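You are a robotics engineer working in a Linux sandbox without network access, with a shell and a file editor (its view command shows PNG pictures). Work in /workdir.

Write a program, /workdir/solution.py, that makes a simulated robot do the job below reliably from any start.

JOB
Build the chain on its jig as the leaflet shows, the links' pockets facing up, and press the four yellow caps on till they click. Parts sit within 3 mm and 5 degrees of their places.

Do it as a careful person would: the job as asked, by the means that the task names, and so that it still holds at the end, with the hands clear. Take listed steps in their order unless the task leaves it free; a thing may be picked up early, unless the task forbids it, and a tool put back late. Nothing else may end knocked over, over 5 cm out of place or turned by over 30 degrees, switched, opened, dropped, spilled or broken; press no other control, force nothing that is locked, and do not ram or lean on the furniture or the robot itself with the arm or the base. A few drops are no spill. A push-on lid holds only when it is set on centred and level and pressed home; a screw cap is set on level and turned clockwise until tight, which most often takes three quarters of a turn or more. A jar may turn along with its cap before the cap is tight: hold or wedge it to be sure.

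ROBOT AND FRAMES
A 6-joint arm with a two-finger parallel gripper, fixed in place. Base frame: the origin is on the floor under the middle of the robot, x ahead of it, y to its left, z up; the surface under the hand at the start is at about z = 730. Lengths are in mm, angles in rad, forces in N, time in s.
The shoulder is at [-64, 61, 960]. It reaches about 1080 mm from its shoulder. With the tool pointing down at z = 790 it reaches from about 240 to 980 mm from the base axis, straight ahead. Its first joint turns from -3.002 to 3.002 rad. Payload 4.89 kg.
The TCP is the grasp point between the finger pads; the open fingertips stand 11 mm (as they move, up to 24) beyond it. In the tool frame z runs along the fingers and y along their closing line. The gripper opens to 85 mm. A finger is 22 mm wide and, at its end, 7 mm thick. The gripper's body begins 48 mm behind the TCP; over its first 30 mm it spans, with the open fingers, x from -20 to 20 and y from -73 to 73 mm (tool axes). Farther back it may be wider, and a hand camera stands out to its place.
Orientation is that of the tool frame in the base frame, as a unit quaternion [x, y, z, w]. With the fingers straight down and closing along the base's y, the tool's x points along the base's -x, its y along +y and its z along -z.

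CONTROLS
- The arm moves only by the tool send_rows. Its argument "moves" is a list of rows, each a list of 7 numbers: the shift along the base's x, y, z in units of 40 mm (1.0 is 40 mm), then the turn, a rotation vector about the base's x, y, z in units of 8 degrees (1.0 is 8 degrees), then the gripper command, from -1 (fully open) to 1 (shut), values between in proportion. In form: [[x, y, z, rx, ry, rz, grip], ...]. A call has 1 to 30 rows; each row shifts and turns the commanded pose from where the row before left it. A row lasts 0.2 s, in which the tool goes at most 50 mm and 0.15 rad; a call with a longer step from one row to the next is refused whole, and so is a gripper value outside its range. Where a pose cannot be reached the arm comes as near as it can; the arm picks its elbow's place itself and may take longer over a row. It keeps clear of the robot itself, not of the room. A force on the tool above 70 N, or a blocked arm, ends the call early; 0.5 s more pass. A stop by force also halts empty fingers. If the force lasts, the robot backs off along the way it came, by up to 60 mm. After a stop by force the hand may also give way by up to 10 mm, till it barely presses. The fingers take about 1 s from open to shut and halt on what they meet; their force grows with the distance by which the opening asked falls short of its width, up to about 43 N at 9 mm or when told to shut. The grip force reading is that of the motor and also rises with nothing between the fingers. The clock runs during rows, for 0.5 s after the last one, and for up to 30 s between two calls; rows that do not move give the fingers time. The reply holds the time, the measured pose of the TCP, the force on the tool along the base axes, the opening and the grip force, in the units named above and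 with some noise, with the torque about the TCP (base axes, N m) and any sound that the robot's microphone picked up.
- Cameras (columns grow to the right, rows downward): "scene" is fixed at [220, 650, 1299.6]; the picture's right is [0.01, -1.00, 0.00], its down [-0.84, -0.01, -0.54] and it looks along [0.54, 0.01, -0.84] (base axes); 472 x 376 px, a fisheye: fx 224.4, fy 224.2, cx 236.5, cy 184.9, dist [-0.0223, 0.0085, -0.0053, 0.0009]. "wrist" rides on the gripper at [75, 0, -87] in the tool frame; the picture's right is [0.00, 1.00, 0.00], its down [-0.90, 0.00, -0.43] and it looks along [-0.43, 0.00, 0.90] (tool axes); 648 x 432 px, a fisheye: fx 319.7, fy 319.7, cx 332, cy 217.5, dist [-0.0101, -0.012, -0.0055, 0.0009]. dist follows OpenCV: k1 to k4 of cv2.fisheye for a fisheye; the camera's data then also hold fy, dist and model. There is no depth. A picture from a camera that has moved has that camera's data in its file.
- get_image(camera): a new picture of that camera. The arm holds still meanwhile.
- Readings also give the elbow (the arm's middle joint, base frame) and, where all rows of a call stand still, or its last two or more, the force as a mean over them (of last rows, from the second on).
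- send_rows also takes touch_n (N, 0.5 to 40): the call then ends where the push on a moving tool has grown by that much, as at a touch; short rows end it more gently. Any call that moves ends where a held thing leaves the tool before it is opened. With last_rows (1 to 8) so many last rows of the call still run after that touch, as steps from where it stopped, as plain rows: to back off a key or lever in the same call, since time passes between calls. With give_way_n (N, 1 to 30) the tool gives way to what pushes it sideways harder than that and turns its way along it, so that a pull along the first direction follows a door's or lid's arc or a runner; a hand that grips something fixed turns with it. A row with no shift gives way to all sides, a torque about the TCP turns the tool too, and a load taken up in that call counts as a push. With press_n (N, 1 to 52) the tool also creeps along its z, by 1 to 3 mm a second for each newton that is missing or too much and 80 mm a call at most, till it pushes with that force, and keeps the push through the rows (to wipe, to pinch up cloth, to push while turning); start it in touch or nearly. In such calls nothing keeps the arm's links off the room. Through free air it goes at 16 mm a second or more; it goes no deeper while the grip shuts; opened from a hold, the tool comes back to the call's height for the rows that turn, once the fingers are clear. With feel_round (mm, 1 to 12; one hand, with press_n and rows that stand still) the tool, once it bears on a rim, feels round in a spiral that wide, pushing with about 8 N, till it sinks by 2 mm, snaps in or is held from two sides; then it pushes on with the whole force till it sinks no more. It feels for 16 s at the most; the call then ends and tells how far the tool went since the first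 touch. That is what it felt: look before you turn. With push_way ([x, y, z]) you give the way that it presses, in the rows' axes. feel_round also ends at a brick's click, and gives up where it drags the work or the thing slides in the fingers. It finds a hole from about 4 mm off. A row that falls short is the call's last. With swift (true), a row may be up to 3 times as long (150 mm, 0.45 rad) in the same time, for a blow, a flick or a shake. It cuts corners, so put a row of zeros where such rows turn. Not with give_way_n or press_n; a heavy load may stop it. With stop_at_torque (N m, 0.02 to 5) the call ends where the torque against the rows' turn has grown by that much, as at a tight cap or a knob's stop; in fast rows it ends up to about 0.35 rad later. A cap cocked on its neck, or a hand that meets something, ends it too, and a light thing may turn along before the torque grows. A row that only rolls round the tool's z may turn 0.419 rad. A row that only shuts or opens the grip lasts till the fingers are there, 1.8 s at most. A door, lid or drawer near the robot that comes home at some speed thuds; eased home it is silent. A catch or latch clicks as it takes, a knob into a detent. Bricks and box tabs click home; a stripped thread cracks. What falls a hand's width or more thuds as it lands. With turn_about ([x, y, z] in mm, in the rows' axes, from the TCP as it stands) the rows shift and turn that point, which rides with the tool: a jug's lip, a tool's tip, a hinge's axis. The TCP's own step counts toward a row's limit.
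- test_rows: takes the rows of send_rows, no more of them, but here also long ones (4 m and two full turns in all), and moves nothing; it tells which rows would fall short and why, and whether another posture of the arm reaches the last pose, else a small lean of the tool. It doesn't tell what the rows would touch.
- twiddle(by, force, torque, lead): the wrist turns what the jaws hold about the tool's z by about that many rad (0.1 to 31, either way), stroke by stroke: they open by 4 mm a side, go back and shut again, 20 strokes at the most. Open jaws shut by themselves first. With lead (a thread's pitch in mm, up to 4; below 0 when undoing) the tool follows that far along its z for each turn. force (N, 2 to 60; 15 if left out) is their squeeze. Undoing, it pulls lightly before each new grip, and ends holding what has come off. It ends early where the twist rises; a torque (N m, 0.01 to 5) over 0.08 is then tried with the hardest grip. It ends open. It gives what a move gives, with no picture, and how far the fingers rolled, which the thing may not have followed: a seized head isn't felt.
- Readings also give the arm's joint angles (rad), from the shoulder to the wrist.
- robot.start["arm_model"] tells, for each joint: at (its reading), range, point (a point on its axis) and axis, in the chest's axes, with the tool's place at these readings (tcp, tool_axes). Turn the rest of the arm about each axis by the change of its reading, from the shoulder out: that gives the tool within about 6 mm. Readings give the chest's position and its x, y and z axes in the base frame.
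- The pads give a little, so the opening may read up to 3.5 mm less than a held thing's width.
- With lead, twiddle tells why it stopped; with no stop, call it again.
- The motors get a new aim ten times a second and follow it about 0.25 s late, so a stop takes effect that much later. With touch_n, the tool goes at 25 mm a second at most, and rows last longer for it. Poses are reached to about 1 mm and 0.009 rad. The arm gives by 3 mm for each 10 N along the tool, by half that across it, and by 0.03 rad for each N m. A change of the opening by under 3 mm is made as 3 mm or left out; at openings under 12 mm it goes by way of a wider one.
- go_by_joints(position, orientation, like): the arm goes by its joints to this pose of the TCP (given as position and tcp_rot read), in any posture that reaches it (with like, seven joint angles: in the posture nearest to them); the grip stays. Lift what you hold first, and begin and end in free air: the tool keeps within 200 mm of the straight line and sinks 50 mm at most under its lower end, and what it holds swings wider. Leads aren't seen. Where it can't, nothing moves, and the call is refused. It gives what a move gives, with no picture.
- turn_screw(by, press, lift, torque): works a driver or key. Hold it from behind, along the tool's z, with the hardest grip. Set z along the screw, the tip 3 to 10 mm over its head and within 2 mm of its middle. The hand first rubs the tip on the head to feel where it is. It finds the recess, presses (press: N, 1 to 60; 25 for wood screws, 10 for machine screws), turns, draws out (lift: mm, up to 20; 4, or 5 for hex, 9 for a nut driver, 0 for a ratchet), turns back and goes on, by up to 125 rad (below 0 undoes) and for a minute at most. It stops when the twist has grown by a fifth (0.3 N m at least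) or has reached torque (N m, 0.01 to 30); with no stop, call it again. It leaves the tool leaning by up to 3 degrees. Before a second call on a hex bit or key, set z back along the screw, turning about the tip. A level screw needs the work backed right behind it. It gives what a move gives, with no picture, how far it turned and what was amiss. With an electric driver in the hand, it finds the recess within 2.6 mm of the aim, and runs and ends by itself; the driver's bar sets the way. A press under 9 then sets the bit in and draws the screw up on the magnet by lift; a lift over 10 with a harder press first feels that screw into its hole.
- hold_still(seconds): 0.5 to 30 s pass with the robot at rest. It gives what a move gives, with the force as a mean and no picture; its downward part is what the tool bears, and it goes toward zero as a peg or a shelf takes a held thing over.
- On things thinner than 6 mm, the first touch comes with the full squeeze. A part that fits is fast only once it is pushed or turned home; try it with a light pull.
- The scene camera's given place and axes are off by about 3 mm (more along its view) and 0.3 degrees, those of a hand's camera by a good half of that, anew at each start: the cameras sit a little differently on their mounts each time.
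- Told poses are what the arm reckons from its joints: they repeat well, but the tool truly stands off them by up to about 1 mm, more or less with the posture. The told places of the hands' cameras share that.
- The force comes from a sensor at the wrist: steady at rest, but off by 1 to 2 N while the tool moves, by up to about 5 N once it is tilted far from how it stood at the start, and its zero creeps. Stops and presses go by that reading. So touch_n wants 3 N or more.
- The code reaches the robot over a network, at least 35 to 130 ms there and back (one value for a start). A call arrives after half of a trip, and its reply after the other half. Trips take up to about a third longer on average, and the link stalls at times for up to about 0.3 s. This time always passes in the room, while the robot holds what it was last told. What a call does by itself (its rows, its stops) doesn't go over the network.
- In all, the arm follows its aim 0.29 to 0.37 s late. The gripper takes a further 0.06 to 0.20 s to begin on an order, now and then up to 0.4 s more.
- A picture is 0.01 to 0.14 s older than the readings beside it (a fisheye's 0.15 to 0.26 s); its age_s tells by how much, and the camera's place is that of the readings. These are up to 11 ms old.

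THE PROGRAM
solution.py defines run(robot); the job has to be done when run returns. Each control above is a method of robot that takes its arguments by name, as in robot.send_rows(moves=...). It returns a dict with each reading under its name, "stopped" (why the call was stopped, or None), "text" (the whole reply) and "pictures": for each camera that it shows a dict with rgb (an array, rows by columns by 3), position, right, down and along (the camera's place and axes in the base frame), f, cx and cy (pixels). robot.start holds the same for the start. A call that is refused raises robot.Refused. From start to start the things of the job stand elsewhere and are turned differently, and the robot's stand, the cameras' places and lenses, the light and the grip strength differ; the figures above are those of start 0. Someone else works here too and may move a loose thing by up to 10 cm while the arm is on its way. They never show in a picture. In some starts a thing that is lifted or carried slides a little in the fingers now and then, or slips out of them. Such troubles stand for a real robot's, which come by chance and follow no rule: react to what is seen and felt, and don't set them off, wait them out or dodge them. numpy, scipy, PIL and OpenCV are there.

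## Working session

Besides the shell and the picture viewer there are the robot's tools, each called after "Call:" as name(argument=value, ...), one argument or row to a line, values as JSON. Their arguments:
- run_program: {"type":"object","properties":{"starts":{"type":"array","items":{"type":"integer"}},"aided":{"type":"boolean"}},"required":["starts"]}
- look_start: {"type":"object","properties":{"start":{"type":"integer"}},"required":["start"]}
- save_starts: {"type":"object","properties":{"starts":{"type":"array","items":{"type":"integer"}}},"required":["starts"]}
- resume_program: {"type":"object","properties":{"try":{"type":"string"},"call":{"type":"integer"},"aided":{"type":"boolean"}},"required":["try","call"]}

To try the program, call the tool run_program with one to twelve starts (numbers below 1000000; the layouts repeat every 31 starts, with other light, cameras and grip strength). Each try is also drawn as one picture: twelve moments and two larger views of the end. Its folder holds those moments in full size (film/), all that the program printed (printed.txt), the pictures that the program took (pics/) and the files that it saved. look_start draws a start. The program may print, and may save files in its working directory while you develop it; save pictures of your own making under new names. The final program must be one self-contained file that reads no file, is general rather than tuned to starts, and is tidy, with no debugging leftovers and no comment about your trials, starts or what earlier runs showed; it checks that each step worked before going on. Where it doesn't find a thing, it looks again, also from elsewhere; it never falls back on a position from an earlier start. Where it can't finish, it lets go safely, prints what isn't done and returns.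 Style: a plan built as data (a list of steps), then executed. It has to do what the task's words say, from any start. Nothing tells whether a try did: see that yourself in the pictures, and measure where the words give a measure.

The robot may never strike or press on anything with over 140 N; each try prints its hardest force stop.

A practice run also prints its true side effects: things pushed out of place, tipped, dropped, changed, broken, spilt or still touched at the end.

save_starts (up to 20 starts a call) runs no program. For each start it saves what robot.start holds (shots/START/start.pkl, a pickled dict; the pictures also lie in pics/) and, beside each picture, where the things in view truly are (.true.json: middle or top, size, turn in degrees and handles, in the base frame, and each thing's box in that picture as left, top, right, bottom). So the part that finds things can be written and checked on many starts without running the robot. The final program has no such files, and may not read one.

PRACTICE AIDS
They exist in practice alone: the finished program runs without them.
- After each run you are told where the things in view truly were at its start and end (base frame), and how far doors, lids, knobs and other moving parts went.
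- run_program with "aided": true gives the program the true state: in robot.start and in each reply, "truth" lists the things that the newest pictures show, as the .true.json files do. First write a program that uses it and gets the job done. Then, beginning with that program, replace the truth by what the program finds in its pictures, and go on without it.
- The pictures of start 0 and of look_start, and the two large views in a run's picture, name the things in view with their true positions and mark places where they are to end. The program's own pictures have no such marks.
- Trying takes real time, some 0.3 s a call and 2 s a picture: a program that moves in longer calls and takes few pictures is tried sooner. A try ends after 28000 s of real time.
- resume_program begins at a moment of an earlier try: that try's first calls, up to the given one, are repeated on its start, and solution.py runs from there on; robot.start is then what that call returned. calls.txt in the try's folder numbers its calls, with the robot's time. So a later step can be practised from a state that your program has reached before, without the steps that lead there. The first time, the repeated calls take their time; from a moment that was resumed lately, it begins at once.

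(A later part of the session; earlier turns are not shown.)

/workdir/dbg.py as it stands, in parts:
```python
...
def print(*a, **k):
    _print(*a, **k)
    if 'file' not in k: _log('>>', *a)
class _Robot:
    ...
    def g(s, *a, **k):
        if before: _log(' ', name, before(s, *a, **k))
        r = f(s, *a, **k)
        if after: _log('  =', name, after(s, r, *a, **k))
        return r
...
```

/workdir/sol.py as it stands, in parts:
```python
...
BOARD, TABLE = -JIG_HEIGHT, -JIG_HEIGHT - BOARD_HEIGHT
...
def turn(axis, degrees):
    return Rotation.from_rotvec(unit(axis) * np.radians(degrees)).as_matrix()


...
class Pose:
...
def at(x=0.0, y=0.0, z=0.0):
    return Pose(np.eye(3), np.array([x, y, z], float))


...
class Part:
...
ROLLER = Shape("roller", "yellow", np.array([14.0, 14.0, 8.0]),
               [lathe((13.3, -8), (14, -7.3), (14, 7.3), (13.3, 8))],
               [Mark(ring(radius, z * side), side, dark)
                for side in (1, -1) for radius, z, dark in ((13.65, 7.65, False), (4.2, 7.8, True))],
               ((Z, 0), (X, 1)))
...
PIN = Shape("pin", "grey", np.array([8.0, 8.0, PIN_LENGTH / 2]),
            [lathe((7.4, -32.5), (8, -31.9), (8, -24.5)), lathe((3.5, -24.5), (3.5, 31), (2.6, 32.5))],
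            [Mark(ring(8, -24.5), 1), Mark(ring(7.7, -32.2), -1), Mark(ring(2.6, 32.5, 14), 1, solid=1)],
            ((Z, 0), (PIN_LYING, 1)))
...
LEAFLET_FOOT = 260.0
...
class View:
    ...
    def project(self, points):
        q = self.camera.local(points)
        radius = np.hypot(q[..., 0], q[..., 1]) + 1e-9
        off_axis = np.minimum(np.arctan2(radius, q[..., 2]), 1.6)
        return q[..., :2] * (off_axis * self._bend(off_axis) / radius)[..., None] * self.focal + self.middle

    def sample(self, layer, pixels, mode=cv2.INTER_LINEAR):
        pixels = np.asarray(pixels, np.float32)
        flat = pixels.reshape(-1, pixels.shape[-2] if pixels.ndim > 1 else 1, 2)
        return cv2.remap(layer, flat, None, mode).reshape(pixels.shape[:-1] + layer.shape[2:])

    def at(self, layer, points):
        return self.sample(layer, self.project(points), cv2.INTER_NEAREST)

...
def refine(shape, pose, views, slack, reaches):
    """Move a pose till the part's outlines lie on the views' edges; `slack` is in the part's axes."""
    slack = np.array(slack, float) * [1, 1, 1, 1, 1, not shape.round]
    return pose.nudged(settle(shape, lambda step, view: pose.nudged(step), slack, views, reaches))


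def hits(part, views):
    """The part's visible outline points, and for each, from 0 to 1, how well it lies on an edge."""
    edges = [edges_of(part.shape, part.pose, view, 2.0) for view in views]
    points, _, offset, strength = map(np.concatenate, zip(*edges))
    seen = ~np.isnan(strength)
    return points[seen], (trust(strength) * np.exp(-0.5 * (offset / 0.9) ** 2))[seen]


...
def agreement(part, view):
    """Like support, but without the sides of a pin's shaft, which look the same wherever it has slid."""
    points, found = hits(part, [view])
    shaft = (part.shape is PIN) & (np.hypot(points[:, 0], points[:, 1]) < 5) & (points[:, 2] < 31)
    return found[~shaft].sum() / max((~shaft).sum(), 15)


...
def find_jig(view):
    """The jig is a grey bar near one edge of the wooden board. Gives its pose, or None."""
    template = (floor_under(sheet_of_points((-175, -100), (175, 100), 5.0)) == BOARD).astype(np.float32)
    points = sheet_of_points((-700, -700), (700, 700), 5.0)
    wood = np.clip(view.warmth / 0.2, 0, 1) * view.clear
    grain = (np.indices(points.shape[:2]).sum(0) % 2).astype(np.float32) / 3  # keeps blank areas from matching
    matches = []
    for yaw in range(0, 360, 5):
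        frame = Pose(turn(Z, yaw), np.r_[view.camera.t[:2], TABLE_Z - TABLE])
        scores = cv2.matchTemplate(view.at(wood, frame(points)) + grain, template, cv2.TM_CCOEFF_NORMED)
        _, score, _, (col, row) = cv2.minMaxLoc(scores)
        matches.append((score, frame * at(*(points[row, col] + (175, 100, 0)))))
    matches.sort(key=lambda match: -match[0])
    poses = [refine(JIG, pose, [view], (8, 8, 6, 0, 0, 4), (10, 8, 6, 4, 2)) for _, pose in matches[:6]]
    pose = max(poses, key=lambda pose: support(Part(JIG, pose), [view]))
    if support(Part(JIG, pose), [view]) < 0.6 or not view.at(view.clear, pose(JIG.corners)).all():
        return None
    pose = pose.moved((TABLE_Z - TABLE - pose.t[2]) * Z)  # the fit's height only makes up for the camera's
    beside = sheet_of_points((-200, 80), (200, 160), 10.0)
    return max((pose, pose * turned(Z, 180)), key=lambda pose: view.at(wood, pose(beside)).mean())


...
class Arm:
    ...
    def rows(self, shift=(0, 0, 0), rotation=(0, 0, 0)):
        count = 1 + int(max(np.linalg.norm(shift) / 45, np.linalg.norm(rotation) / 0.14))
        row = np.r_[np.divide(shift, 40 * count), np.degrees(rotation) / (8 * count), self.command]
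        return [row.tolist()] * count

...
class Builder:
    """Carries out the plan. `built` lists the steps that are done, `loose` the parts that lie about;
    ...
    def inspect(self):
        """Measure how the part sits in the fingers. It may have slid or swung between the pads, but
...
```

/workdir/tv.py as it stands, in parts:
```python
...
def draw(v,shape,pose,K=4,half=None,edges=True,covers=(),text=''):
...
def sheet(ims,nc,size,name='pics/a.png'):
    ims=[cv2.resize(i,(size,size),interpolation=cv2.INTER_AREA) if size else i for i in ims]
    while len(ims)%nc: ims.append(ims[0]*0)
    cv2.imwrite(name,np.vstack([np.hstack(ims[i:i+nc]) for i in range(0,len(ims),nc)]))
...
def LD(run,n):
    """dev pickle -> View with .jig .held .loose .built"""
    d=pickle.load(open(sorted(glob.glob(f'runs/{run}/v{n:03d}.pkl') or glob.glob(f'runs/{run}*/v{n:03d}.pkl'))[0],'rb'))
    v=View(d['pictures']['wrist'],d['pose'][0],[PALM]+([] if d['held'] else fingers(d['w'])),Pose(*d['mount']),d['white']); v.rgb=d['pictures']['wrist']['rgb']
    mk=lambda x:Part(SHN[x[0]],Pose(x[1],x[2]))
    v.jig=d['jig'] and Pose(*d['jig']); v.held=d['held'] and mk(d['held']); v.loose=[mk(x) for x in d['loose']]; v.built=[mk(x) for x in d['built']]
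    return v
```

```bash
cd /workdir; cp -r src src_v8; cat > t_marg.py <<'E'
import glob,re,collections,numpy as np,sys
R=collections.defaultdict(list)
for d in sorted(sum((glob.glob(f'runs/{r}_start*') for r in sys.argv[1:]),[])):
    r=d[5:].replace('_start',':'); shape=None; first=True
    for l in open(d+'/log.txt'):
        if m:=re.search(r'= measure True ([a-z ]+)\[',l): shape=m[1]
        if '= measure False' in l or '= measure None' in l: R['measure failed'].append((0,r))
        if m:=re.search(r'inspect sup ([\d.]+)',l): R['inspect '+shape].append((float(m[1]),r))
        if m:=re.search(r'in_place True ([a-z ]+?)-?\d+ n(\d).*off \[(.*)\] sup ([\d.]+) tint ([\d.]+)',l):
            R['place sup '+m[1]].append((float(m[4]),r)); R['place -off'].append((-round(float(np.linalg.norm([float(x) for x in m[3].split()])),1),r))
            if m[1]!='pin': R['place tint '+m[1]].append((float(m[5]),r))
        if m:=re.search(r'in_place False ([a-z ]+?)-?\d+ n1.*sup ([\d.]+)',l): R['review first view failed'].append((float(m[2]),r+m[1]))
        if m:=re.search(r'in_place False ([a-z ]+?)-?\d+ n2.*sup ([\d.]+)',l): R['empty place -sup'].append((-float(m[2]),r+m[1]))
        if (m:=re.search(r'= survey (\d+)',l)) and first: R['first survey'].append((int(m[1]),r)); R['first survey -'].append((-int(m[1]),r)); first=False
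for k in sorted(R): print(k,len(R[k]),' '.join('%g(%s)'%x for x in sorted(R[k])[:5]))
E
python3 t_marg.py 019 020 021 029; grep -n "def inspect" -A8 dbg.py | head -20
```

```text
empty place -sup 54 -0.28(029:124blue link) -0.27(020:88red link) -0.24(019:64red link) -0.24(019:75red link) -0.24(021:100roller)
first survey 46 14(021:109) 15(019:62) 15(019:63) 15(019:64) 15(019:66)
first survey - 46 -15(019:62) -15(019:63) -15(019:64) -15(019:66) -15(019:69)
inspect blue link 184 0.77(019:78) 0.77(020:91) 0.78(019:64) 0.78(029:122) 0.79(021:104)
inspect cap 180 0.67(029:1119) 0.69(020:91) 0.69(029:1119) 0.69(029:1119) 0.71(020:80)
inspect pin 184 0.37(019:69) 0.53(029:1119) 0.55(019:69) 0.56(019:69) 0.57(029:1079)
inspect red link 45 0.79(019:64) 0.79(019:78) 0.8(020:82) 0.8(020:93) 0.8(021:104)
inspect roller 91 0.56(020:88) 0.59(029:1085) 0.6(019:70) 0.6(019:73) 0.6(021:101)
measure failed 2 0(019:62) 0(019:62)
place -off 1859 -1.8(029:1025) -1.7(029:1025) -1.6(020:86) -1.6(021:123) -1.6(029:1119)
place sup blue link 449 0.61(020:80) 0.63(029:1025) 0.64(029:1079) 0.64(029:1079) 0.65(029:1079)
place sup cap 470 0.85(029:1079) 0.85(029:1119) 0.86(029:1025) 0.86(029:124) 0.87(020:80)
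place sup pin 596 0.48(019:70) 0.48(029:1119) 0.49(029:1079) 0.5(029:1025) 0.5(029:1025)
place sup red link 46 0.73(020:91) 0.73(021:109) 0.73(029:1063) 0.74(020:93) 0.74(029:1079)
place sup roller 298 0.7(029:1119) 0.72(020:80) 0.72(020:92) 0.72(029:1079) 0.72(029:1079)
place tint blue link 449 0.93(019:66) 0.93(019:66) 0.93(019:70) 0.93(019:70) 0.93(021:100)
place tint cap 470 0.42(029:1000) 0.45(029:688) 0.46(029:1000) 0.51(021:104) 0.51(021:109)
place tint red link 46 0.91(019:63) 0.91(019:64) 0.91(019:69) 0.91(019:73) 0.91(019:76)
place tint roller 298 0.65(019:73) 0.66(019:73) 0.66(019:73) 0.66(019:73) 0.66(019:73)
review first view failed 1 0.45(029:1079pin)
```

```bash
cd /workdir && grep -h "in_place False pin" runs/01[6-9]*/log.txt runs/02*/log.txt | grep -o "n[12] .*sup [0-9.]*" | awk '{print $1,$NF}' | sort | tr '\n' ' '; echo; grep -h "in_place True pin.* n2" runs/01[6-9]*/log.txt runs/02*/log.txt | grep -o "sup [0-9.]*" | sort | tr '\n' ' '; echo; cat > t_agr.py <<'E'
from tv import *
import sys,os,re
from multiprocessing import Pool
class FA:
    def __init__(s,v): s.held=v.held; s.v=v
    def look(s): return s.v
def one(d):
    run=os.path.basename(d); out=[]; last=None
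    for l in open(d+'/log.txt'):
        if m:=re.search(r'pic v(\d+)',l): last=int(m[1])
        if 'inspect sup' in l:
            v=LD(run,last)
            if v.held.shape not in (PIN,ROLLER): continue
            b=Builder.__new__(Builder); b.arm=FA(v)
            try: b.inspect()
            except Setback as e: out.append((0,run,last,str(e))); continue
            p=Part(v.held.shape,v.tool*b.arm.held.pose); out.append((round(float(agreement(p,v)),2),run[-4:],last,v.held.shape.name))
    return out
with Pool(2) as P: A=sum(P.map(one,['runs/019_start69']+sorted(glob.glob('runs/029_start*'))),[])
print(sorted(A)[:12])
E
OMP_NUM_THREADS=1 python3 t_agr.py; python3 - <<'E'
from tv import *
import re
ims=[]
for run in ('029_start1119','029_start1025','029_start1079','019_start70'):
    last=None; rows=[]
    for l in open(f'runs/{run}/log.txt'):
        if m:=re.search(r'pic v(\d+)',l): last=int(m[1])
        if m:=re.search(r'in_place \w+ pin(-?\d+) n1.*sup ([\d.]+)',l): rows.append((float(m[2]),last,int(m[1])))
    s,n,x=min(rows); v=LD(run,n); p=refine(PIN,v.jig*at(x,0,PIN.half[2]-8),[v],(1.5,1.5,.5,1,1,1),(4,2,2)); pts,f=hits(Part(PIN,p),[v]); h=np.hypot(*pts[:,:2].T)>5
    ims.append(draw(v,PIN,p,K=4,text='%s head %.2f shaft %.2f'%(run[-4:],f[h].mean(),f[~h].mean())))
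sheet(ims,4,380)
E
```

```text
n1 0.02 n1 0.10 n1 0.15 n1 0.16 n1 0.19 n1 0.44 n1 0.45 n2 0.01 n2 0.01 n2 0.03 n2 0.04 n2 0.04 n2 0.04 n2 0.05 n2 0.05 n2 0.05 n2 0.05 n2 0.05 n2 0.05 n2 0.05 n2 0.05 n2 0.05 n2 0.05 n2 0.05 n2 0.06 n2 0.06 n2 0.06 n2 0.06 n2 0.06 n2 0.06 n2 0.06 n2 0.07 n2 0.07 n2 0.07 n2 0.07 n2 0.08 n2 0.08 n2 0.09 n2 0.09 n2 0.09 n2 0.09 n2 0.10 n2 0.11 n2 0.12 n2 0.14 n2 0.14 n2 0.14 n2 0.17 n2 0.17 n2 0.26 
sup 0.77 sup 0.79 sup 0.79 sup 0.80 sup 0.82 sup 0.83 sup 0.84 
[(0.59, '1085', 38, 'roller'), (0.62, '1000', 38, 'roller'), (0.63, '1063', 36, 'roller'), (0.63, 't122', 37, 'roller'), (0.64, '1025', 36, 'roller'), (0.64, 't124', 52, 'roller'), (0.65, '1070', 44, 'roller'), (0.65, '1096', 46, 'roller'), (0.65, '1119', 52, 'roller'), (0.65, 't122', 43, 'roller'), (0.66, '1096', 66, 'roller'), (0.66, 't124', 65, 'roller')]
```

View /workdir/pics/a.png

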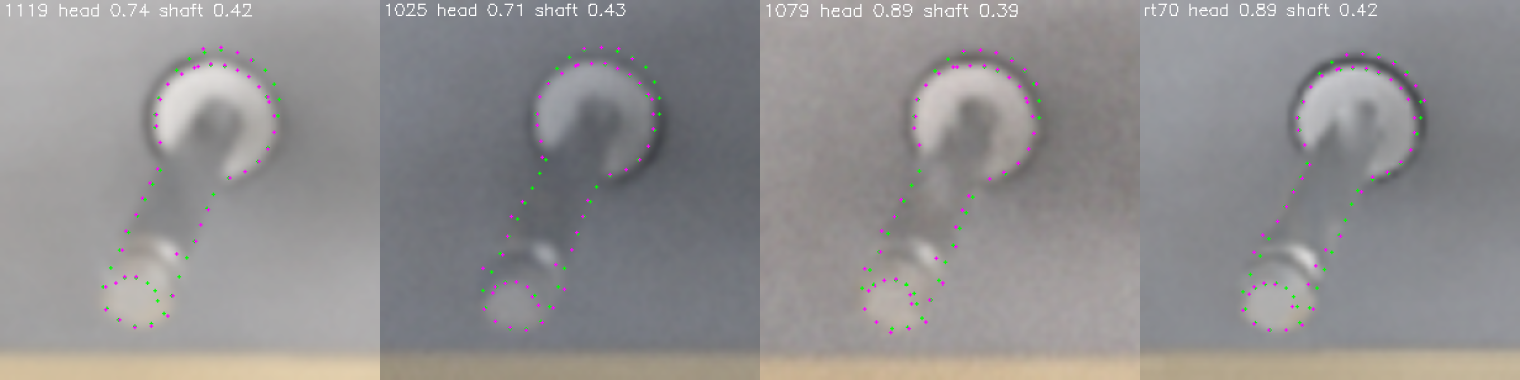

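```bash
cd /workdir && sed -i "s/  # the fit's height only makes up for the camera's$/  # the fitted height only makes up for the camera's mount/" src/3_find.py && ./build.sh && cmp sol.py solution.py && wc -l solution.py && awk 'length>120' solution.py | wc -l && python3 -m pyflakes solution.py 2>&1 | head; grep -n "open(\|pickle\|truth\|aided\|debug\|TODO\|print(" solution.py; grep -n "#" solution.py | grep -v "# ---" | cut -c1-150; sed -n '/^def find_jig/,/^def resting/p' solution.py; md5sum solution.py
```

```text
1508 solution.py
0
python3.13: No module named pyflakes
1491:                print(f"{step.title}: {trouble}")
1500:        print(f"Stopped: {trouble}")
1506:            print(f"Not done: {step.title}")
1508:            print(f"Pressed, but no click was heard: {step.title}")
18:# Geometry (mm). The jig's frame lies in the middle of its top: x along the row of sockets,
19:# y towards the leaflet, z up.
205:# What parts can lie on, and what else stands in the hand's way.
237:# Pictures
296:# Fitting a part's outlines to the edges in pictures
379:    hue_weight = 6.0 if shape is PIN else 1.5  # the shine on steel makes false edges, but only grey ones
459:# Finding the jig and the loose parts
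462:ANY_WAY = (5, 5, 5, 10, 10, 10)  # the slack of a fit that no floor holds
498:    grain = (np.indices(points.shape[:2]).sum(0) % 2).astype(np.float32) / 3  # keeps blank areas from matching
510:    pose = pose.moved((TABLE_Z - TABLE - pose.t[2]) * Z)  # the fitted height only makes up for the camera's mount
746:# The arm
902:# Choosing how to take hold of a part
1062:# The job
1098:# Places of the camera over the board for a survey, and for a wider one when a part is missing.
1102:# Shifts at which a part feels for its place, round by round.
def find_jig(view):
    """The jig is a grey bar near one edge of the wooden board. Gives its pose, or None."""
    template = (floor_under(sheet_of_points((-175, -100), (175, 100), 5.0)) == BOARD).astype(np.float32)
    points = sheet_of_points((-700, -700), (700, 700), 5.0)
    wood = np.clip(view.warmth / 0.2, 0, 1) * view.clear
    grain = (np.indices(points.shape[:2]).sum(0) % 2).astype(np.float32) / 3  # keeps blank areas from matching
    matches = []
    for yaw in range(0, 360, 5):
        frame = Pose(turn(Z, yaw), np.r_[view.camera.t[:2], TABLE_Z - TABLE])
        scores = cv2.matchTemplate(view.at(wood, frame(points)) + grain, template, cv2.TM_CCOEFF_NORMED)
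        _, score, _, (col, row) = cv2.minMaxLoc(scores)
        matches.append((score, frame * at(*(points[row, col] + (175, 100, 0)))))
    matches.sort(key=lambda match: -match[0])
    poses = [refine(JIG, pose, [view], (8, 8, 6, 0, 0, 4), (10, 8, 6, 4, 2)) for _, pose in matches[:6]]
    pose = max(poses, key=lambda pose: support(Part(JIG, pose), [view]))
    if support(Part(JIG, pose), [view]) < 0.6 or not view.at(view.clear, pose(JIG.corners)).all():
        return None
    pose = pose.moved((TABLE_Z - TABLE - pose.t[2]) * Z)  # the fitted height only makes up for the camera's mount
    beside = sheet_of_points((-200, 80), (200, 160), 10.0)
    return max((pose, pose * turned(Z, 180)), key=lambda pose: view.at(wood, pose(beside)).mean())


def calibrate(jig, views):
    """Fit the jig's pose and the camera's mount to views from several sides; the jig's grey gives
    the colour cast."""
    def place(step, view):
        return view.camera * view.camera.nudged(step[6:]).inverse() * jig.nudged(step[:6])

    step = settle(JIG, place, (4, 4, 0.3, 0, 0, 1) + (2, 2, 4, 0.2, 0.2, 0.2), views, (14, 10, 6, 4, 3, 2, 2))
    top = jig(sheet_of_points((-130, 15), (130, 28), 4.0))
    casts = [view.at(np.dstack([view.redness, view.warmth]), top)[view.at(view.clear, top) > 0] for view in views]
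    return jig.nudged(step[:6]), CAMERA.nudged(step[6:]), np.median(np.concatenate(casts), 0)


def resting(shape, up, yaw, place, ground):
9f1b5ce995ee1c8dbbbc99ce84de9b34  solution.py
```

```bash
cd /workdir && python3 - <<'E'
from tv import *
ims=[]
for run in ('029_start1063','020_start91'):
    best=None
    for f in sorted(glob.glob(f'runs/{run}/v*.pkl'))[6:]:
        v=LD(run,int(f[-7:-4]))
        L=v.jig*Pose(turn(X,-25),np.array([0,LEAFLET_FOOT+3,TABLE]))
        x,z=np.meshgrid(np.arange(-230,230,.6),np.arange(300,0,-.6)); P=L(np.stack([x,0*x,z],-1)); uv=v.project(P)
        ok=v.sample(v.clear,uv,cv2.INTER_NEAREST)>0
        res=np.linalg.norm(np.diff(uv,axis=0,append=uv[-1:]),axis=-1)*np.linalg.norm(np.diff(uv,axis=1,append=uv[:,-1:]),axis=-1)*ok
        im=v.sample(v.rgb[:,:,::-1].astype(np.float32),uv,cv2.INTER_CUBIC)
        if best is None: best=(res*0,im*0)
        m=res>best[0]; best[0][m]=res[m]; best[1][m]=im[m]
    ims.append(np.clip(best[1],0,255).astype(np.uint8))
cv2.imwrite('pics/a.png',np.hstack(ims))
E
ls pics | head -30
```

```text
a.png
b.png
c.png
m1.png
m2.png
show.png
```

View /workdir/pics/a.png

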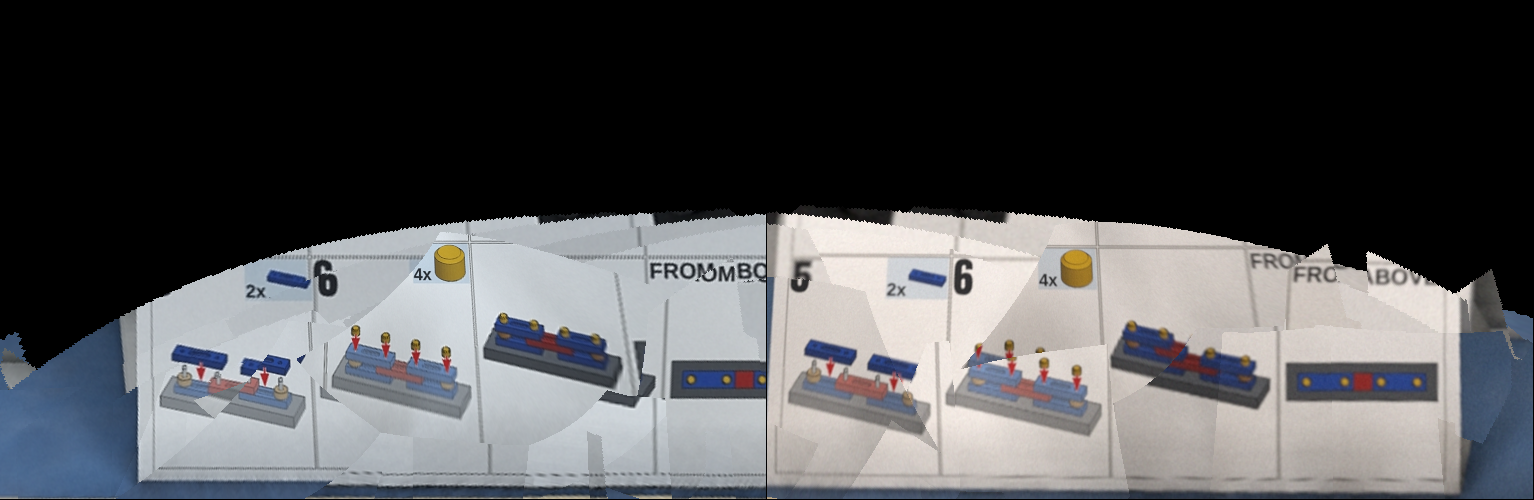

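Call:
run_program(
  starts=[2000,2001,2002,2003,2004,2005,2006,2007,2008,2009,2010,2011],
)

```text
start 2000: the program ran to its end; ended at 724 s after 390 calls; force stops 0; side effects: none; picture: runs/030_start2000/film.png
truly, at the start (base frame, mm): chain pin middle [268.0, 664.0, 775.0], turned -45.0 degrees; chain pin middle [229.0, 703.0, 775.0], turned -45.0 degrees; chain pin middle [551.0, 381.0, 775.0], turned -45.0 degrees; chain pin middle [590.0, 342.0, 775.0], turned -45.0 degrees; blue link middle [201.0, 899.0, 745.0], turned -54.0 degrees; blue link middle [682.0, 413.0, 750.0], turned -45.0 degrees; blue link middle [349.0, 745.0, 750.0], turned -45.0 degrees; blue link middle [631.0, 623.0, 750.0], turned 45.0 degrees; red link middle [307.0, 851.0, 750.0], turned -41.0 degrees; bronze roller middle [235.0, 643.0, 750.0], turned -155.0 degrees; bronze roller middle [648.0, 202.0, 738.0], turned -56.0 degrees; pin cap middle [774.0, 365.0, 749.0], turned 138.0 degrees; pin cap middle [509.0, 672.0, 749.0], turned 78.0 degrees; pin cap middle [416.0, 714.0, 749.0], turned 168.0 degrees
truly, at the end (base frame, mm): blue link middle [476.0, 492.0, 806.0], turned -135.0 degrees; blue link middle [379.0, 589.0, 806.0], turned -135.0 degrees; blue link middle [379.0, 589.0, 774.0], turned -135.0 degrees; blue link middle [476.0, 492.0, 774.0], turned 45.0 degrees; red link middle [427.0, 541.0, 790.0], turned -135.0 degrees; bronze roller middle [355.0, 613.0, 790.0], turned 117.0 degrees; bronze roller middle [500.0, 468.0, 790.0], turned -146.0 degrees; pin cap middle [451.0, 517.0, 821.0], turned 77.0 degrees; pin cap middle [500.0, 468.0, 821.0], turned -36.0 degrees; pin cap middle [355.0, 613.0, 821.0], turned -14.0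 degrees; pin cap middle [403.0, 565.0, 821.0], turned 94.0 degrees; chain jig middle [427.0, 540.0, 754.0], turned -45.0 degrees; chain kit board middle [494.0, 607.0, 740.0], turned -45.0 degrees; leaflet middle [700.0, 781.0, 863.0], turned -46.0 degrees

start 2001: the program ran to its end; ended at 729 s after 377 calls; force stops 0; side effects: none; picture: runs/030_start2001/film.png
truly, at the start (base frame, mm): chain pin middle [233.0, 699.0, 775.0], turned -45.0 degrees; chain pin middle [194.0, 738.0, 775.0], turned -45.0 degrees; chain pin middle [515.0, 417.0, 775.0], turned -45.0 degrees; chain pin middle [554.0, 378.0, 775.0], turned -45.0 degrees; blue link middle [264.0, 830.0, 750.0], turned -45.0 degrees; blue link middle [715.0, 523.0, 750.0], turned -150.0 degrees; blue link middle [288.0, 762.0, 750.0], turned 128.0 degrees; blue link middle [515.0, 752.0, 750.0], turned 21.0 degrees; red link middle [224.0, 923.0, 750.0], turned 97.0 degrees; bronze roller middle [143.0, 863.0, 750.0], turned 23.0 degrees; bronze roller middle [432.0, 428.0, 744.0], turned 80.0 degrees; pin cap middle [744.0, 402.0, 749.0], turned 133.0 degrees; pin cap middle [527.0, 631.0, 749.0], turned -26.0 degrees; pin cap middle [478.0, 590.0, 749.0], turned -159.0 degrees; chain jig middle [392.0, 576.0, 754.0], turned -45.0 degrees
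truly, at the end (base frame, mm): blue link middle [344.0, 624.0, 806.0], turned 45.0 degrees; blue link middle [440.0, 528.0, 806.0], turned 45.0 degrees; blue link middle [344.0, 624.0, 774.0], turned -135.0 degrees; blue link middle [440.0, 528.0, 774.0], turned 45.0 degrees; red link middle [392.0, 576.0, 790.0], turned -135.0 degrees; bronze roller middle [464.0, 504.0, 790.0], turned 83.0 degrees; bronze roller middle [320.0, 648.0, 790.0], turned 165.0 degrees; pin cap middle [416.0, 552.0, 821.0], turned -111.0 degrees; pin cap middle [464.0, 504.0, 821.0], turned 130.0 degrees; pin cap middle [368.0, 600.0, 821.0], turned 66.0 degrees; pin cap middle [320.0, 648.0, 821.0], turned -67.0 degrees; chain jig middle [392.0, 576.0, 754.0], turned -45.0 degrees; chain kit board middle [459.0, 643.0, 740.0], turned -45.0 degrees; leaflet middle [645.0, 844.0, 863.0], turned -45.0 degrees

start 2002: the program ran to its end; ended at 729 s after 398 calls; force stops 0; side effects: none; picture: runs/030_start2002/film.png
truly, at the start (base frame, mm): chain pin middle [303.0, 558.0, 775.0], turned -45.0 degrees; chain pin middle [264.0, 597.0, 775.0], turned -45.0 degrees; chain pin middle [586.0, 275.0, 775.0], turned -45.0 degrees; blue link middle [247.0, 735.0, 750.0], turned 70.0 degrees; blue link middle [788.0, 367.0, 750.0], turned 44.0 degrees; blue link middle [361.0, 600.0, 750.0], turned 139.0 degrees; blue link middle [633.0, 545.0, 750.0], turned -178.0 degrees; red link middle [292.0, 794.0, 750.0], turned -131.0 degrees; bronze roller middle [303.0, 442.0, 738.0], turned 125.0 degrees; bronze roller middle [736.0, 192.0, 750.0], turned -92.0 degrees; pin cap middle [824.0, 262.0, 749.0], turned -153.0 degrees; pin cap middle [813.0, 198.0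, 737.0], turned -57.0 degrees; pin cap middle [473.0, 688.0, 749.0], turned 89.0 degrees; pin cap middle [558.0, 576.0, 749.0], turned 57.0 degrees; chain jig middle [462.0, 434.0, 754.0], turned -45.0 degrees; chain kit board middle [530.0, 501.0, 740.0], turned -45.0 degrees
truly, at the end (base frame, mm): blue link middle [511.0, 387.0, 806.0], turned 45.0 degrees; blue link middle [415.0, 483.0, 806.0], turned 45.0 degrees; blue link middle [415.0, 483.0, 774.0], turned 45.0 degrees; blue link middle [511.0, 387.0, 774.0], turned 45.0 degrees; red link middle [463.0, 435.0, 790.0], turned 45.0 degrees; bronze roller middle [391.0, 507.0, 790.0], turned 32.0 degrees; pin cap middle [487.0, 411.0, 821.0], turned 156.0 degrees; pin cap middle [535.0, 363.0, 821.0], turned -62.0 degrees; pin cap middle [439.0, 459.0, 821.0], turned -1.0 degrees; pin cap middle [391.0, 507.0, 821.0], turned -30.0 degrees; chain jig middle [462.0, 434.0, 754.0], turned -45.0 degrees; chain kit board middle [530.0, 502.0, 740.0], turned -45.0 degrees; leaflet middle [717.0, 689.0, 863.0], turned -45.0 degrees
cap onto pin 3: the fingers missed the cap

start 2003: the program ran to its end; ended at 949 s after 469 calls; force stops 0; side effects: none; picture: runs/030_start2003/film.png
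truly, at the start (base frame, mm): chain pin middle [586.0, 346.0, 775.0], turned -45.0 degrees; chain pin middle [625.0, 307.0, 775.0], turned -45.0 degrees; blue link middle [324.0, 749.0, 750.0], turned -22.0 degrees; blue link middle [851.0, 407.0, 750.0], turned -58.0 degrees; blue link middle [427.0, 673.0, 750.0], turned 180.0 degrees; blue link middle [583.0, 585.0, 750.0], turned -14.0 degrees; red link middle [288.0, 850.0, 750.0], turned 81.0 degrees; bronze roller middle [237.0, 579.0, 738.0], turned 154.0 degrees; bronze roller middle [674.0, 312.0, 750.0], turned 47.0 degrees; pin cap middle [737.0, 309.0, 749.0], turned 121.0 degrees; pin cap middle [703.0, 522.0, 749.0], turned 89.0 degrees; pin cap middle [650.0, 513.0, 749.0], turned 76.0 degrees
truly, at the end (base frame, mm): blue link middle [415.0, 554.0, 806.0], turned -135.0 degrees; blue link middle [511.0, 457.0, 806.0], turned -135.0 degrees; blue link middle [511.0, 457.0, 774.0], turned 45.0 degrees; blue link middle [415.0, 554.0, 774.0], turned -135.0 degrees; red link middle [463.0, 505.0, 790.0], turned 45.0 degrees; bronze roller middle [390.0, 578.0, 790.0], turned 49.0 degrees; bronze roller middle [535.0, 433.0, 790.0], turned 8.0 degrees; pin cap middle [535.0, 433.0, 821.0], turned -109.0 degrees; pin cap middle [487.0, 482.0, 822.0], turned 66.0 degrees; pin cap middle [439.0, 530.0, 821.0], turned 16.0 degrees; pin cap middle [390.0, 578.0, 821.0], turned 2.0 degrees; chain jig middle [462.0, 505.0, 754.0], turned -45.0 degrees; chain kit board middle [530.0, 572.0, 740.0], turned -45.0 degrees; leaflet middle [698.0, 781.0, 863.0], turned -45.0 degrees
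lower blue link onto pins 1 and 2: the blue link slipped out of the fingers
roller onto pin 1: the fingers missed the roller
roller onto pin 4: the roller slipped out of the fingers
roller onto pin 4: the roller slipped out of the fingers

start 2004: the program ran to its end; ended at 720 s after 374 calls; force stops 0; side effects: none; picture: runs/030_start2004/film.png
truly, at the start (base frame, mm): chain pin middle [233.0, 699.0, 775.0], turned -45.0 degrees; chain pin middle [194.0, 738.0, 775.0], turned -45.0 degrees; chain pin middle [515.0, 416.0, 775.0], turned -45.0 degrees; chain pin middle [554.0, 378.0, 775.0], turned -45.0 degrees; blue link middle [264.0, 830.0, 750.0], turned -45.0 degrees; blue link middle [660.0, 410.0, 750.0], turned 56.0 degrees; blue link middle [286.0, 752.0, 750.0], turned 150.0 degrees; blue link middle [621.0, 639.0, 750.0], turned 14.0 degrees; red link middle [169.0, 896.0, 750.0], turned -44.0 degrees; bronze roller middle [82.0, 727.0, 738.0], turned 152.0 degrees; bronze roller middle [427.0, 369.0, 738.0], turned 30.0 degrees; pin cap middle [697.0, 543.0, 749.0], turned -122.0 degrees; pin cap middle [768.0, 458.0, 749.0], turned -67.0 degrees; pin cap middle [486.0, 697.0, 749.0], turned -65.0 degrees; chain jig middle [392.0, 576.0, 754.0], turned -45.0 degrees
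truly, at the end (base frame, mm): blue link middle [344.0, 624.0, 806.0], turned 45.0 degrees; blue link middle [441.0, 528.0, 806.0], turned -135.0 degrees; blue link middle [344.0, 624.0, 774.0], turned -135.0 degrees; blue link middle [440.0, 528.0, 774.0], turned 45.0 degrees; red link middle [392.0, 576.0, 790.0], turned 45.0 degrees; pin cap middle [416.0, 552.0, 821.0], turned -18.0 degrees; pin cap middle [465.0, 504.0, 821.0], turned 37.0 degrees; pin cap middle [368.0, 600.0, 821.0], turned 25.0 degrees; pin cap middle [321.0, 648.0, 821.0], turned 141.0 degrees; chain jig middle [392.0, 576.0, 754.0], turned -45.0 degrees; chain kit board middle [459.0, 643.0, 740.0], turned -45.0 degrees; leaflet middle [653.0, 831.0, 863.0], turned -46.0 degrees

start 2005: the program ran to its end; ended at 707 s after 381 calls; force stops 0; side effects: none; picture: runs/030_start2005/film.png
truly, at the start (base frame, mm): chain pin middle [303.0, 558.0, 775.0], turned -45.0 degrees; chain pin middle [264.0, 597.0, 775.0], turned -45.0 degrees; chain pin middle [586.0, 275.0, 775.0], turned -45.0 degrees; chain pin middle [625.0, 236.0, 775.0], turned -45.0 degrees; blue link middle [394.0, 711.0, 750.0], turned -47.0 degrees; blue link middle [880.0, 270.0, 747.0], turned -18.0 degrees; blue link middle [565.0, 504.0, 750.0], turned 94.0 degrees; blue link middle [655.0, 319.0, 750.0], turned -27.0 degrees; red link middle [242.0, 760.0, 750.0], turned -124.0 degrees; bronze roller middle [305.0, 479.0, 738.0], turned -28.0 degrees; bronze roller middle [629.0, 145.0, 738.0], turned -155.0 degrees; pin cap middle [818.0, 301.0, 749.0], turned -145.0 degrees; pin cap middle [723.0, 248.0, 749.0], turned -94.0 degrees; pin cap middle [619.0, 371.0, 749.0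], turned -167.0 degrees; pin cap middle [645.0, 540.0, 749.0], turned 104.0 degrees; chain jig middle [462.0, 434.0, 754.0], turned -45.0 degrees
truly, at the end (base frame, mm): blue link middle [415.0, 483.0, 806.0], turned -135.0 degrees; blue link middle [511.0, 387.0, 806.0], turned -135.0 degrees; blue link middle [415.0, 483.0, 774.0], turned 45.0 degrees; blue link middle [511.0, 387.0, 774.0], turned -135.0 degrees; red link middle [463.0, 435.0, 790.0], turned 45.0 degrees; bronze roller middle [535.0, 363.0, 790.0], turned 130.0 degrees; pin cap middle [535.0, 363.0, 821.0], turned 155.0 degrees; pin cap middle [487.0, 411.0, 821.0], turned -155.0 degrees; pin cap middle [391.0, 507.0, 821.0], turned 117.0 degrees; pin cap middle [439.0, 459.0, 821.0], turned 26.0 degrees; chain jig middle [462.0, 434.0, 754.0], turned -45.0 degrees; chain kit board middle [530.0, 502.0, 740.0], turned -45.0 degrees; leaflet middle [717.0, 689.0, 863.0], turned -45.0 degrees

start 2006: the program ran to its end; ended at 914 s after 434 calls; force stops 0; side effects: none; picture: runs/030_start2006/film.png
truly, at the start (base frame, mm): chain pin middle [303.0, 629.0, 775.0], turned -45.0 degrees; chain pin middle [264.0, 668.0, 775.0], turned -45.0 degrees; chain pin middle [586.0, 346.0, 775.0], turned -45.0 degrees; chain pin middle [625.0, 307.0, 775.0], turned -45.0 degrees; blue link middle [335.0, 759.0, 750.0], turned -45.0 degrees; blue link middle [858.0, 313.0, 746.0], turned -59.0 degrees; blue link middle [563.0, 535.0, 750.0], turned -131.0 degrees; blue link middle [651.0, 439.0, 750.0], turned 73.0 degrees; red link middle [334.0, 832.0, 750.0], turned -42.0 degrees; bronze roller middle [194.0, 791.0, 750.0], turned -147.0 degrees; bronze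 roller middle [705.0, 264.0, 750.0], turned -12.0 degrees; pin cap middle [708.0, 372.0, 749.0], turned -61.0 degrees; pin cap middle [641.0, 622.0, 749.0], turned 159.0 degrees; pin cap middle [712.0, 521.0, 749.0], turned -144.0 degrees; chain jig middle [462.0, 505.0, 754.0], turned -45.0 degrees
truly, at the end (base frame, mm): blue link middle [414.0, 554.0, 806.0], turned -135.0 degrees; blue link middle [511.0, 457.0, 806.0], turned -135.0 degrees; blue link middle [414.0, 554.0, 774.0], turned -135.0 degrees; blue link middle [511.0, 457.0, 774.0], turned 45.0 degrees; red link middle [462.0, 506.0, 790.0], turned 45.0 degrees; bronze roller middle [535.0, 433.0, 790.0], turned 91.0 degrees; bronze roller middle [391.0, 578.0, 790.0], turned -89.0 degrees; pin cap middle [487.0, 482.0, 821.0], turned -119.0 degrees; pin cap middle [535.0, 433.0, 821.0], turned -67.0 degrees; pin cap middle [390.0, 578.0, 821.0], turned 67.0 degrees; pin cap middle [438.0, 530.0, 821.0], turned 142.0 degrees; chain jig middle [462.0, 505.0, 754.0], turned -45.0 degrees; chain kit board middle [530.0, 572.0, 740.0], turned -45.0 degrees; leaflet middle [717.0, 759.0, 863.0], turned -45.0 degrees
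lower blue link onto pins 3 and 4: the fingers missed the blue link
upper blue link onto pins 3 and 4: the blue link slipped out of the fingers

start 2007: the program ran to its end; ended at 785 s after 395 calls; force stops 0; side effects: none; picture: runs/030_start2007/film.png
truly, at the start (base frame, mm): chain pin middle [303.0, 558.0, 775.0], turned -45.0 degrees; chain pin middle [264.0, 597.0, 775.0], turned -45.0 degrees; chain pin middle [586.0, 275.0, 775.0], turned -45.0 degrees; blue link middle [335.0, 689.0, 750.0], turned -45.0 degrees; blue link middle [793.0, 385.0, 750.0], turned -99.0 degrees; blue link middle [429.0, 716.0, 750.0], turned -141.0 degrees; blue link middle [678.0, 496.0, 750.0], turned 171.0 degrees; red link middle [288.0, 795.0, 750.0], turned -73.0 degrees; bronze roller middle [320.0, 455.0, 738.0], turned 178.0 degrees; bronze roller middle [663.0, 297.0, 750.0], turned -127.0 degrees; pin cap middle [870.0, 299.0, 749.0], turned -59.0 degrees; pin cap middle [542.0, 467.0, 749.0], turned 0.0 degrees; pin cap middle [480.0, 660.0, 749.0], turned -66.0 degrees; chain jig middle [462.0, 434.0, 754.0], turned -45.0 degrees; chain kit board middle [530.0, 501.0, 740.0], turned -45.0 degrees
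truly, at the end (base frame, mm): blue link middle [415.0, 483.0, 806.0], turned -135.0 degrees; blue link middle [511.0, 386.0, 806.0], turned -135.0 degrees; blue link middle [511.0, 386.0, 774.0], turned 45.0 degrees; blue link middle [415.0, 483.0, 774.0], turned 45.0 degrees; red link middle [463.0, 434.0, 790.0], turned -135.0 degrees; bronze roller middle [391.0, 506.0, 790.0], turned 88.0 degrees; bronze roller middle [535.0, 362.0, 790.0], turned 174.0 degrees; pin cap middle [535.0, 362.0, 821.0], turned -118.0 degrees; pin cap middle [487.0, 410.0, 821.0], turned 118.0 degrees; pin cap middle [391.0, 507.0, 821.0], turned -73.0 degrees; pin cap middle [439.0, 459.0, 821.0], turned -156.0 degrees; chain jig middle [463.0, 434.0, 754.0], turned -45.0 degrees; chain kit board middle [530.0, 501.0, 740.0], turned -45.0 degrees; leaflet middle [719.0, 688.0, 863.0], turned -45.0 degrees
lower blue link onto pins 1 and 2: the fingers missed the blue link

start 2008: the program ran to its end; ended at 813 s after 414 calls; force stops 0; side effects: none; picture: runs/030_start2008/film.png
truly, at the start (base frame, mm): chain pin middle [268.0, 664.0, 775.0], turned -45.0 degrees; chain pin middle [229.0, 703.0, 775.0], turned -45.0 degrees; chain pin middle [551.0, 381.0, 775.0], turned -45.0 degrees; chain pin middle [590.0, 342.0, 775.0], turned -45.0 degrees; blue link middle [300.0, 795.0, 750.0], turned -45.0 degrees; blue link middle [827.0, 417.0, 750.0], turned -105.0 degrees; blue link middle [455.0, 801.0, 750.0], turned -143.0 degrees; blue link middle [665.0, 556.0, 750.0], turned -66.0 degrees; red link middle [307.0, 881.0, 750.0], turned -59.0 degrees; bronze roller middle [282.0, 705.0, 750.0], turned -141.0 degrees; bronze roller middle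 [400.0, 451.0, 738.0], turned -104.0 degrees; pin cap middle [662.0, 451.0, 749.0], turned 20.0 degrees; pin cap middle [554.0, 712.0, 749.0], turned 158.0 degrees; pin cap middle [535.0, 629.0, 749.0], turned -44.0 degrees; chain jig middle [427.0, 540.0, 754.0], turned -45.0 degrees; chain kit board middle [494.0, 608.0, 740.0], turned -45.0 degrees
truly, at the end (base frame, mm): blue link middle [379.0, 589.0, 806.0], turned -135.0 degrees; blue link middle [476.0, 493.0, 806.0], turned -135.0 degrees; blue link middle [475.0, 493.0, 774.0], turned 45.0 degrees; blue link middle [379.0, 589.0, 774.0], turned -135.0 degrees; red link middle [428.0, 541.0, 790.0], turned -135.0 degrees; bronze roller middle [500.0, 469.0, 790.0], turned 119.0 degrees; bronze roller middle [355.0, 613.0, 790.0], turned 165.0 degrees; pin cap middle [451.0, 517.0, 821.0], turned -59.0 degrees; pin cap middle [499.0, 469.0, 821.0], turned 114.0 degrees; pin cap middle [403.0, 565.0, 821.0], turned 67.0 degrees; pin cap middle [355.0, 613.0, 821.0], turned -134.0 degrees; chain jig middle [427.0, 540.0, 754.0], turned -45.0 degrees; chain kit board middle [494.0, 608.0, 740.0], turned -45.0 degrees; leaflet middle [681.0, 795.0, 863.0], turned -45.0 degrees
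cap onto pin 4: the cap slipped out of the fingers

start 2009: the program ran to its end; ended at 762 s after 393 calls; force stops 0; side effects: none; picture: runs/030_start2009/film.png
truly, at the start (base frame, mm): chain pin middle [233.0, 629.0, 775.0], turned -45.0 degrees; chain pin middle [194.0, 668.0, 775.0], turned -45.0 degrees; chain pin middle [515.0, 346.0, 775.0], turned -45.0 degrees; chain pin middle [554.0, 307.0, 775.0], turned -45.0 degrees; blue link middle [276.0, 784.0, 750.0], turned -59.0 degrees; blue link middle [701.0, 302.0, 750.0], turned 25.0 degrees; blue link middle [526.0, 668.0, 750.0], turned -115.0 degrees; blue link middle [591.0, 477.0, 750.0], turned 108.0 degrees; red link middle [234.0, 854.0, 750.0], turned 124.0 degrees; bronze roller middle [107.0, 774.0, 750.0], turned 26.0 degrees; bronze roller middle [438.0, 291.0, 738.0], turned -40.0 degrees; pin cap middle [752.0, 390.0, 749.0], turned -80.0 degrees; pin cap middle [682.0, 463.0, 749.0], turned -179.0 degrees; pin cap middle [409.0, 579.0, 749.0], turned -166.0 degrees; pin cap middle [491.0, 618.0, 749.0], turned 113.0 degrees; chain jig middle [392.0, 505.0, 754.0], turned -45.0 degrees
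truly, at the end (base frame, mm): blue link middle [344.0, 554.0, 806.0], turned -135.0 degrees; blue link middle [440.0, 457.0, 806.0], turned 45.0 degrees; blue link middle [440.0, 457.0, 774.0], turned -135.0 degrees; blue link middle [344.0, 554.0, 774.0], turned 45.0 degrees; red link middle [392.0, 506.0, 790.0], turned 45.0 degrees; bronze roller middle [465.0, 434.0, 790.0], turned -90.0 degrees; bronze roller middle [320.0, 578.0, 790.0], turned -100.0 degrees; pin cap middle [464.0, 433.0, 821.0], turned -154.0 degrees; pin cap middle [416.0, 481.0, 821.0], turned 112.0 degrees; pin cap middle [320.0, 578.0, 821.0], turned 109.0 degrees; pin cap middle [368.0, 530.0, 821.0], turned 24.0 degrees; chain jig middle [392.0, 505.0, 754.0], turned -45.0 degrees; chain kit board middle [459.0, 572.0, 740.0], turned -45.0 degrees; leaflet middle [661.0, 752.0, 863.0], turned -45.0 degrees
upper blue link onto pins 1 and 2: the blue link slipped out of the fingers

start 2010: the program ran to its end; ended at 858 s after 446 calls; force stops 0; side effects: none; picture: runs/030_start2010/film.png
truly, at the start (base frame, mm): chain pin middle [339.0, 664.0, 775.0], turned -45.0 degrees; chain pin middle [300.0, 703.0, 775.0], turned -45.0 degrees; chain pin middle [622.0, 381.0, 775.0], turned -45.0 degrees; chain pin middle [660.0, 342.0, 775.0], turned -45.0 degrees; blue link middle [264.0, 870.0, 750.0], turned 134.0 degrees; blue link middle [820.0, 444.0, 750.0], turned 51.0 degrees; blue link middle [502.0, 727.0, 750.0], turned -19.0 degrees; blue link middle [694.0, 629.0, 750.0], turned 36.0 degrees; red link middle [420.0, 826.0, 750.0], turned 118.0 degrees; bronze roller middle [202.0, 684.0, 738.0], turned -152.0 degrees; bronze roller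 middle [555.0, 376.0, 744.0], turned -158.0 degrees; pin cap middle [875.0, 375.0, 749.0], turned -159.0 degrees; pin cap middle [735.0, 559.0, 749.0], turned 118.0 degrees; pin cap middle [728.0, 460.0, 749.0], turned -22.0 degrees
truly, at the end (base frame, mm): blue link middle [547.0, 492.0, 806.0], turned 45.0 degrees; blue link middle [450.0, 589.0, 806.0], turned 45.0 degrees; blue link middle [450.0, 589.0, 774.0], turned -135.0 degrees; blue link middle [547.0, 493.0, 774.0], turned -135.0 degrees; red link middle [498.0, 541.0, 790.0], turned 45.0 degrees; bronze roller middle [571.0, 468.0, 790.0], turned 103.0 degrees; bronze roller middle [427.0, 613.0, 790.0], turned 119.0 degrees; pin cap middle [522.0, 517.0, 821.0], turned -135.0 degrees; pin cap middle [571.0, 468.0, 821.0], turned 143.0 degrees; pin cap middle [474.0, 565.0, 821.0], turned 30.0 degrees; pin cap middle [426.0, 613.0, 821.0], turned -99.0 degrees; chain jig middle [498.0, 540.0, 754.0], turned -45.0 degrees; chain kit board middle [565.0, 607.0, 740.0], turned -45.0 degrees; leaflet middle [766.0, 791.0, 863.0], turned -45.0 degrees
upper blue link onto pins 3 and 4: the blue link slipped out of the fingers
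cap onto pin 1: the fingers missed the cap

start 2011: the program ran to its end; ended at 696 s after 362 calls; force stops 0; side effects: none; picture: runs/030_start2011/film.png
truly, at the start (base frame, mm): chain pin middle [339.0, 593.0, 775.0], turned -45.0 degrees; chain pin middle [300.0, 632.0, 775.0], turned -45.0 degrees; chain pin middle [622.0, 310.0, 775.0], turned -45.0 degrees; chain pin middle [660.0, 272.0, 775.0], turned -45.0 degrees; blue link middle [288.0, 758.0, 750.0], turned -159.0 degrees; blue link middle [752.0, 342.0, 750.0], turned -45.0 degrees; blue link middle [650.0, 582.0, 750.0], turned -170.0 degrees; blue link middle [703.0, 426.0, 750.0], turned 70.0 degrees; red link middle [459.0, 760.0, 750.0], turned 42.0 degrees; bronze roller middle [156.0, 684.0, 738.0], turned -180.0 degrees; bronze roller middle [460.0, 365.0, 738.0], turned -151.0 degrees; pin cap middle [553.0, 583.0, 749.0], turned -132.0 degrees; chain jig middle [498.0, 470.0, 754.0], turned -45.0 degrees
truly, at the end (base frame, mm): blue link middle [547.0, 422.0, 806.0], turned 45.0 degrees; blue link middle [450.0, 518.0, 806.0], turned -135.0 degrees; blue link middle [450.0, 518.0, 774.0], turned 45.0 degrees; blue link middle [546.0, 422.0, 774.0], turned 45.0 degrees; red link middle [498.0, 470.0, 790.0], turned -135.0 degrees; bronze roller middle [426.0, 542.0, 790.0], turned 134.0 degrees; pin cap middle [570.0, 398.0, 821.0], turned -92.0 degrees; pin cap middle [522.0, 446.0, 821.0], turned 157.0 degrees; pin cap middle [474.0, 494.0, 821.0], turned -113.0 degrees; pin cap middle [426.0, 542.0, 821.0], turned 139.0 degrees; chain jig middle [498.0, 470.0, 754.0], turned -45.0 degrees; chain kit board middle [565.0, 537.0, 740.0], turned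 -45.0 degrees; leaflet middle [767.0, 716.0, 863.0], turned -45.0 degrees
```

```bash
cd /workdir; md5sum solution.py; ls -d runs/030*; ls runs/030_start2000 | head -30; ls runs/030_start2000/film; ls runs/030_start2000/pics | tail -8
```

```text
9f1b5ce995ee1c8dbbbc99ce84de9b34  solution.py
runs/030_start2000
runs/030_start2001
runs/030_start2002
runs/030_start2003
runs/030_start2004
runs/030_start2005
runs/030_start2006
runs/030_start2007
runs/030_start2008
runs/030_start2009
runs/030_start2010
runs/030_start2011
calls.txt
film
film.png
pics
printed.txt
solution.py
00_0s.png
01_32s.png
02_86s.png
03_114s.png
04_149s.png
05_186s.png
06_234s.png
07_292s.png
08_364s.png
09_484s.png
10_597s.png
11_724s.png
410_wrist.json
410_wrist.png
412_wrist.json
412_wrist.png
421_wrist.json
421_wrist.png
433_wrist.json
433_wrist.png
```

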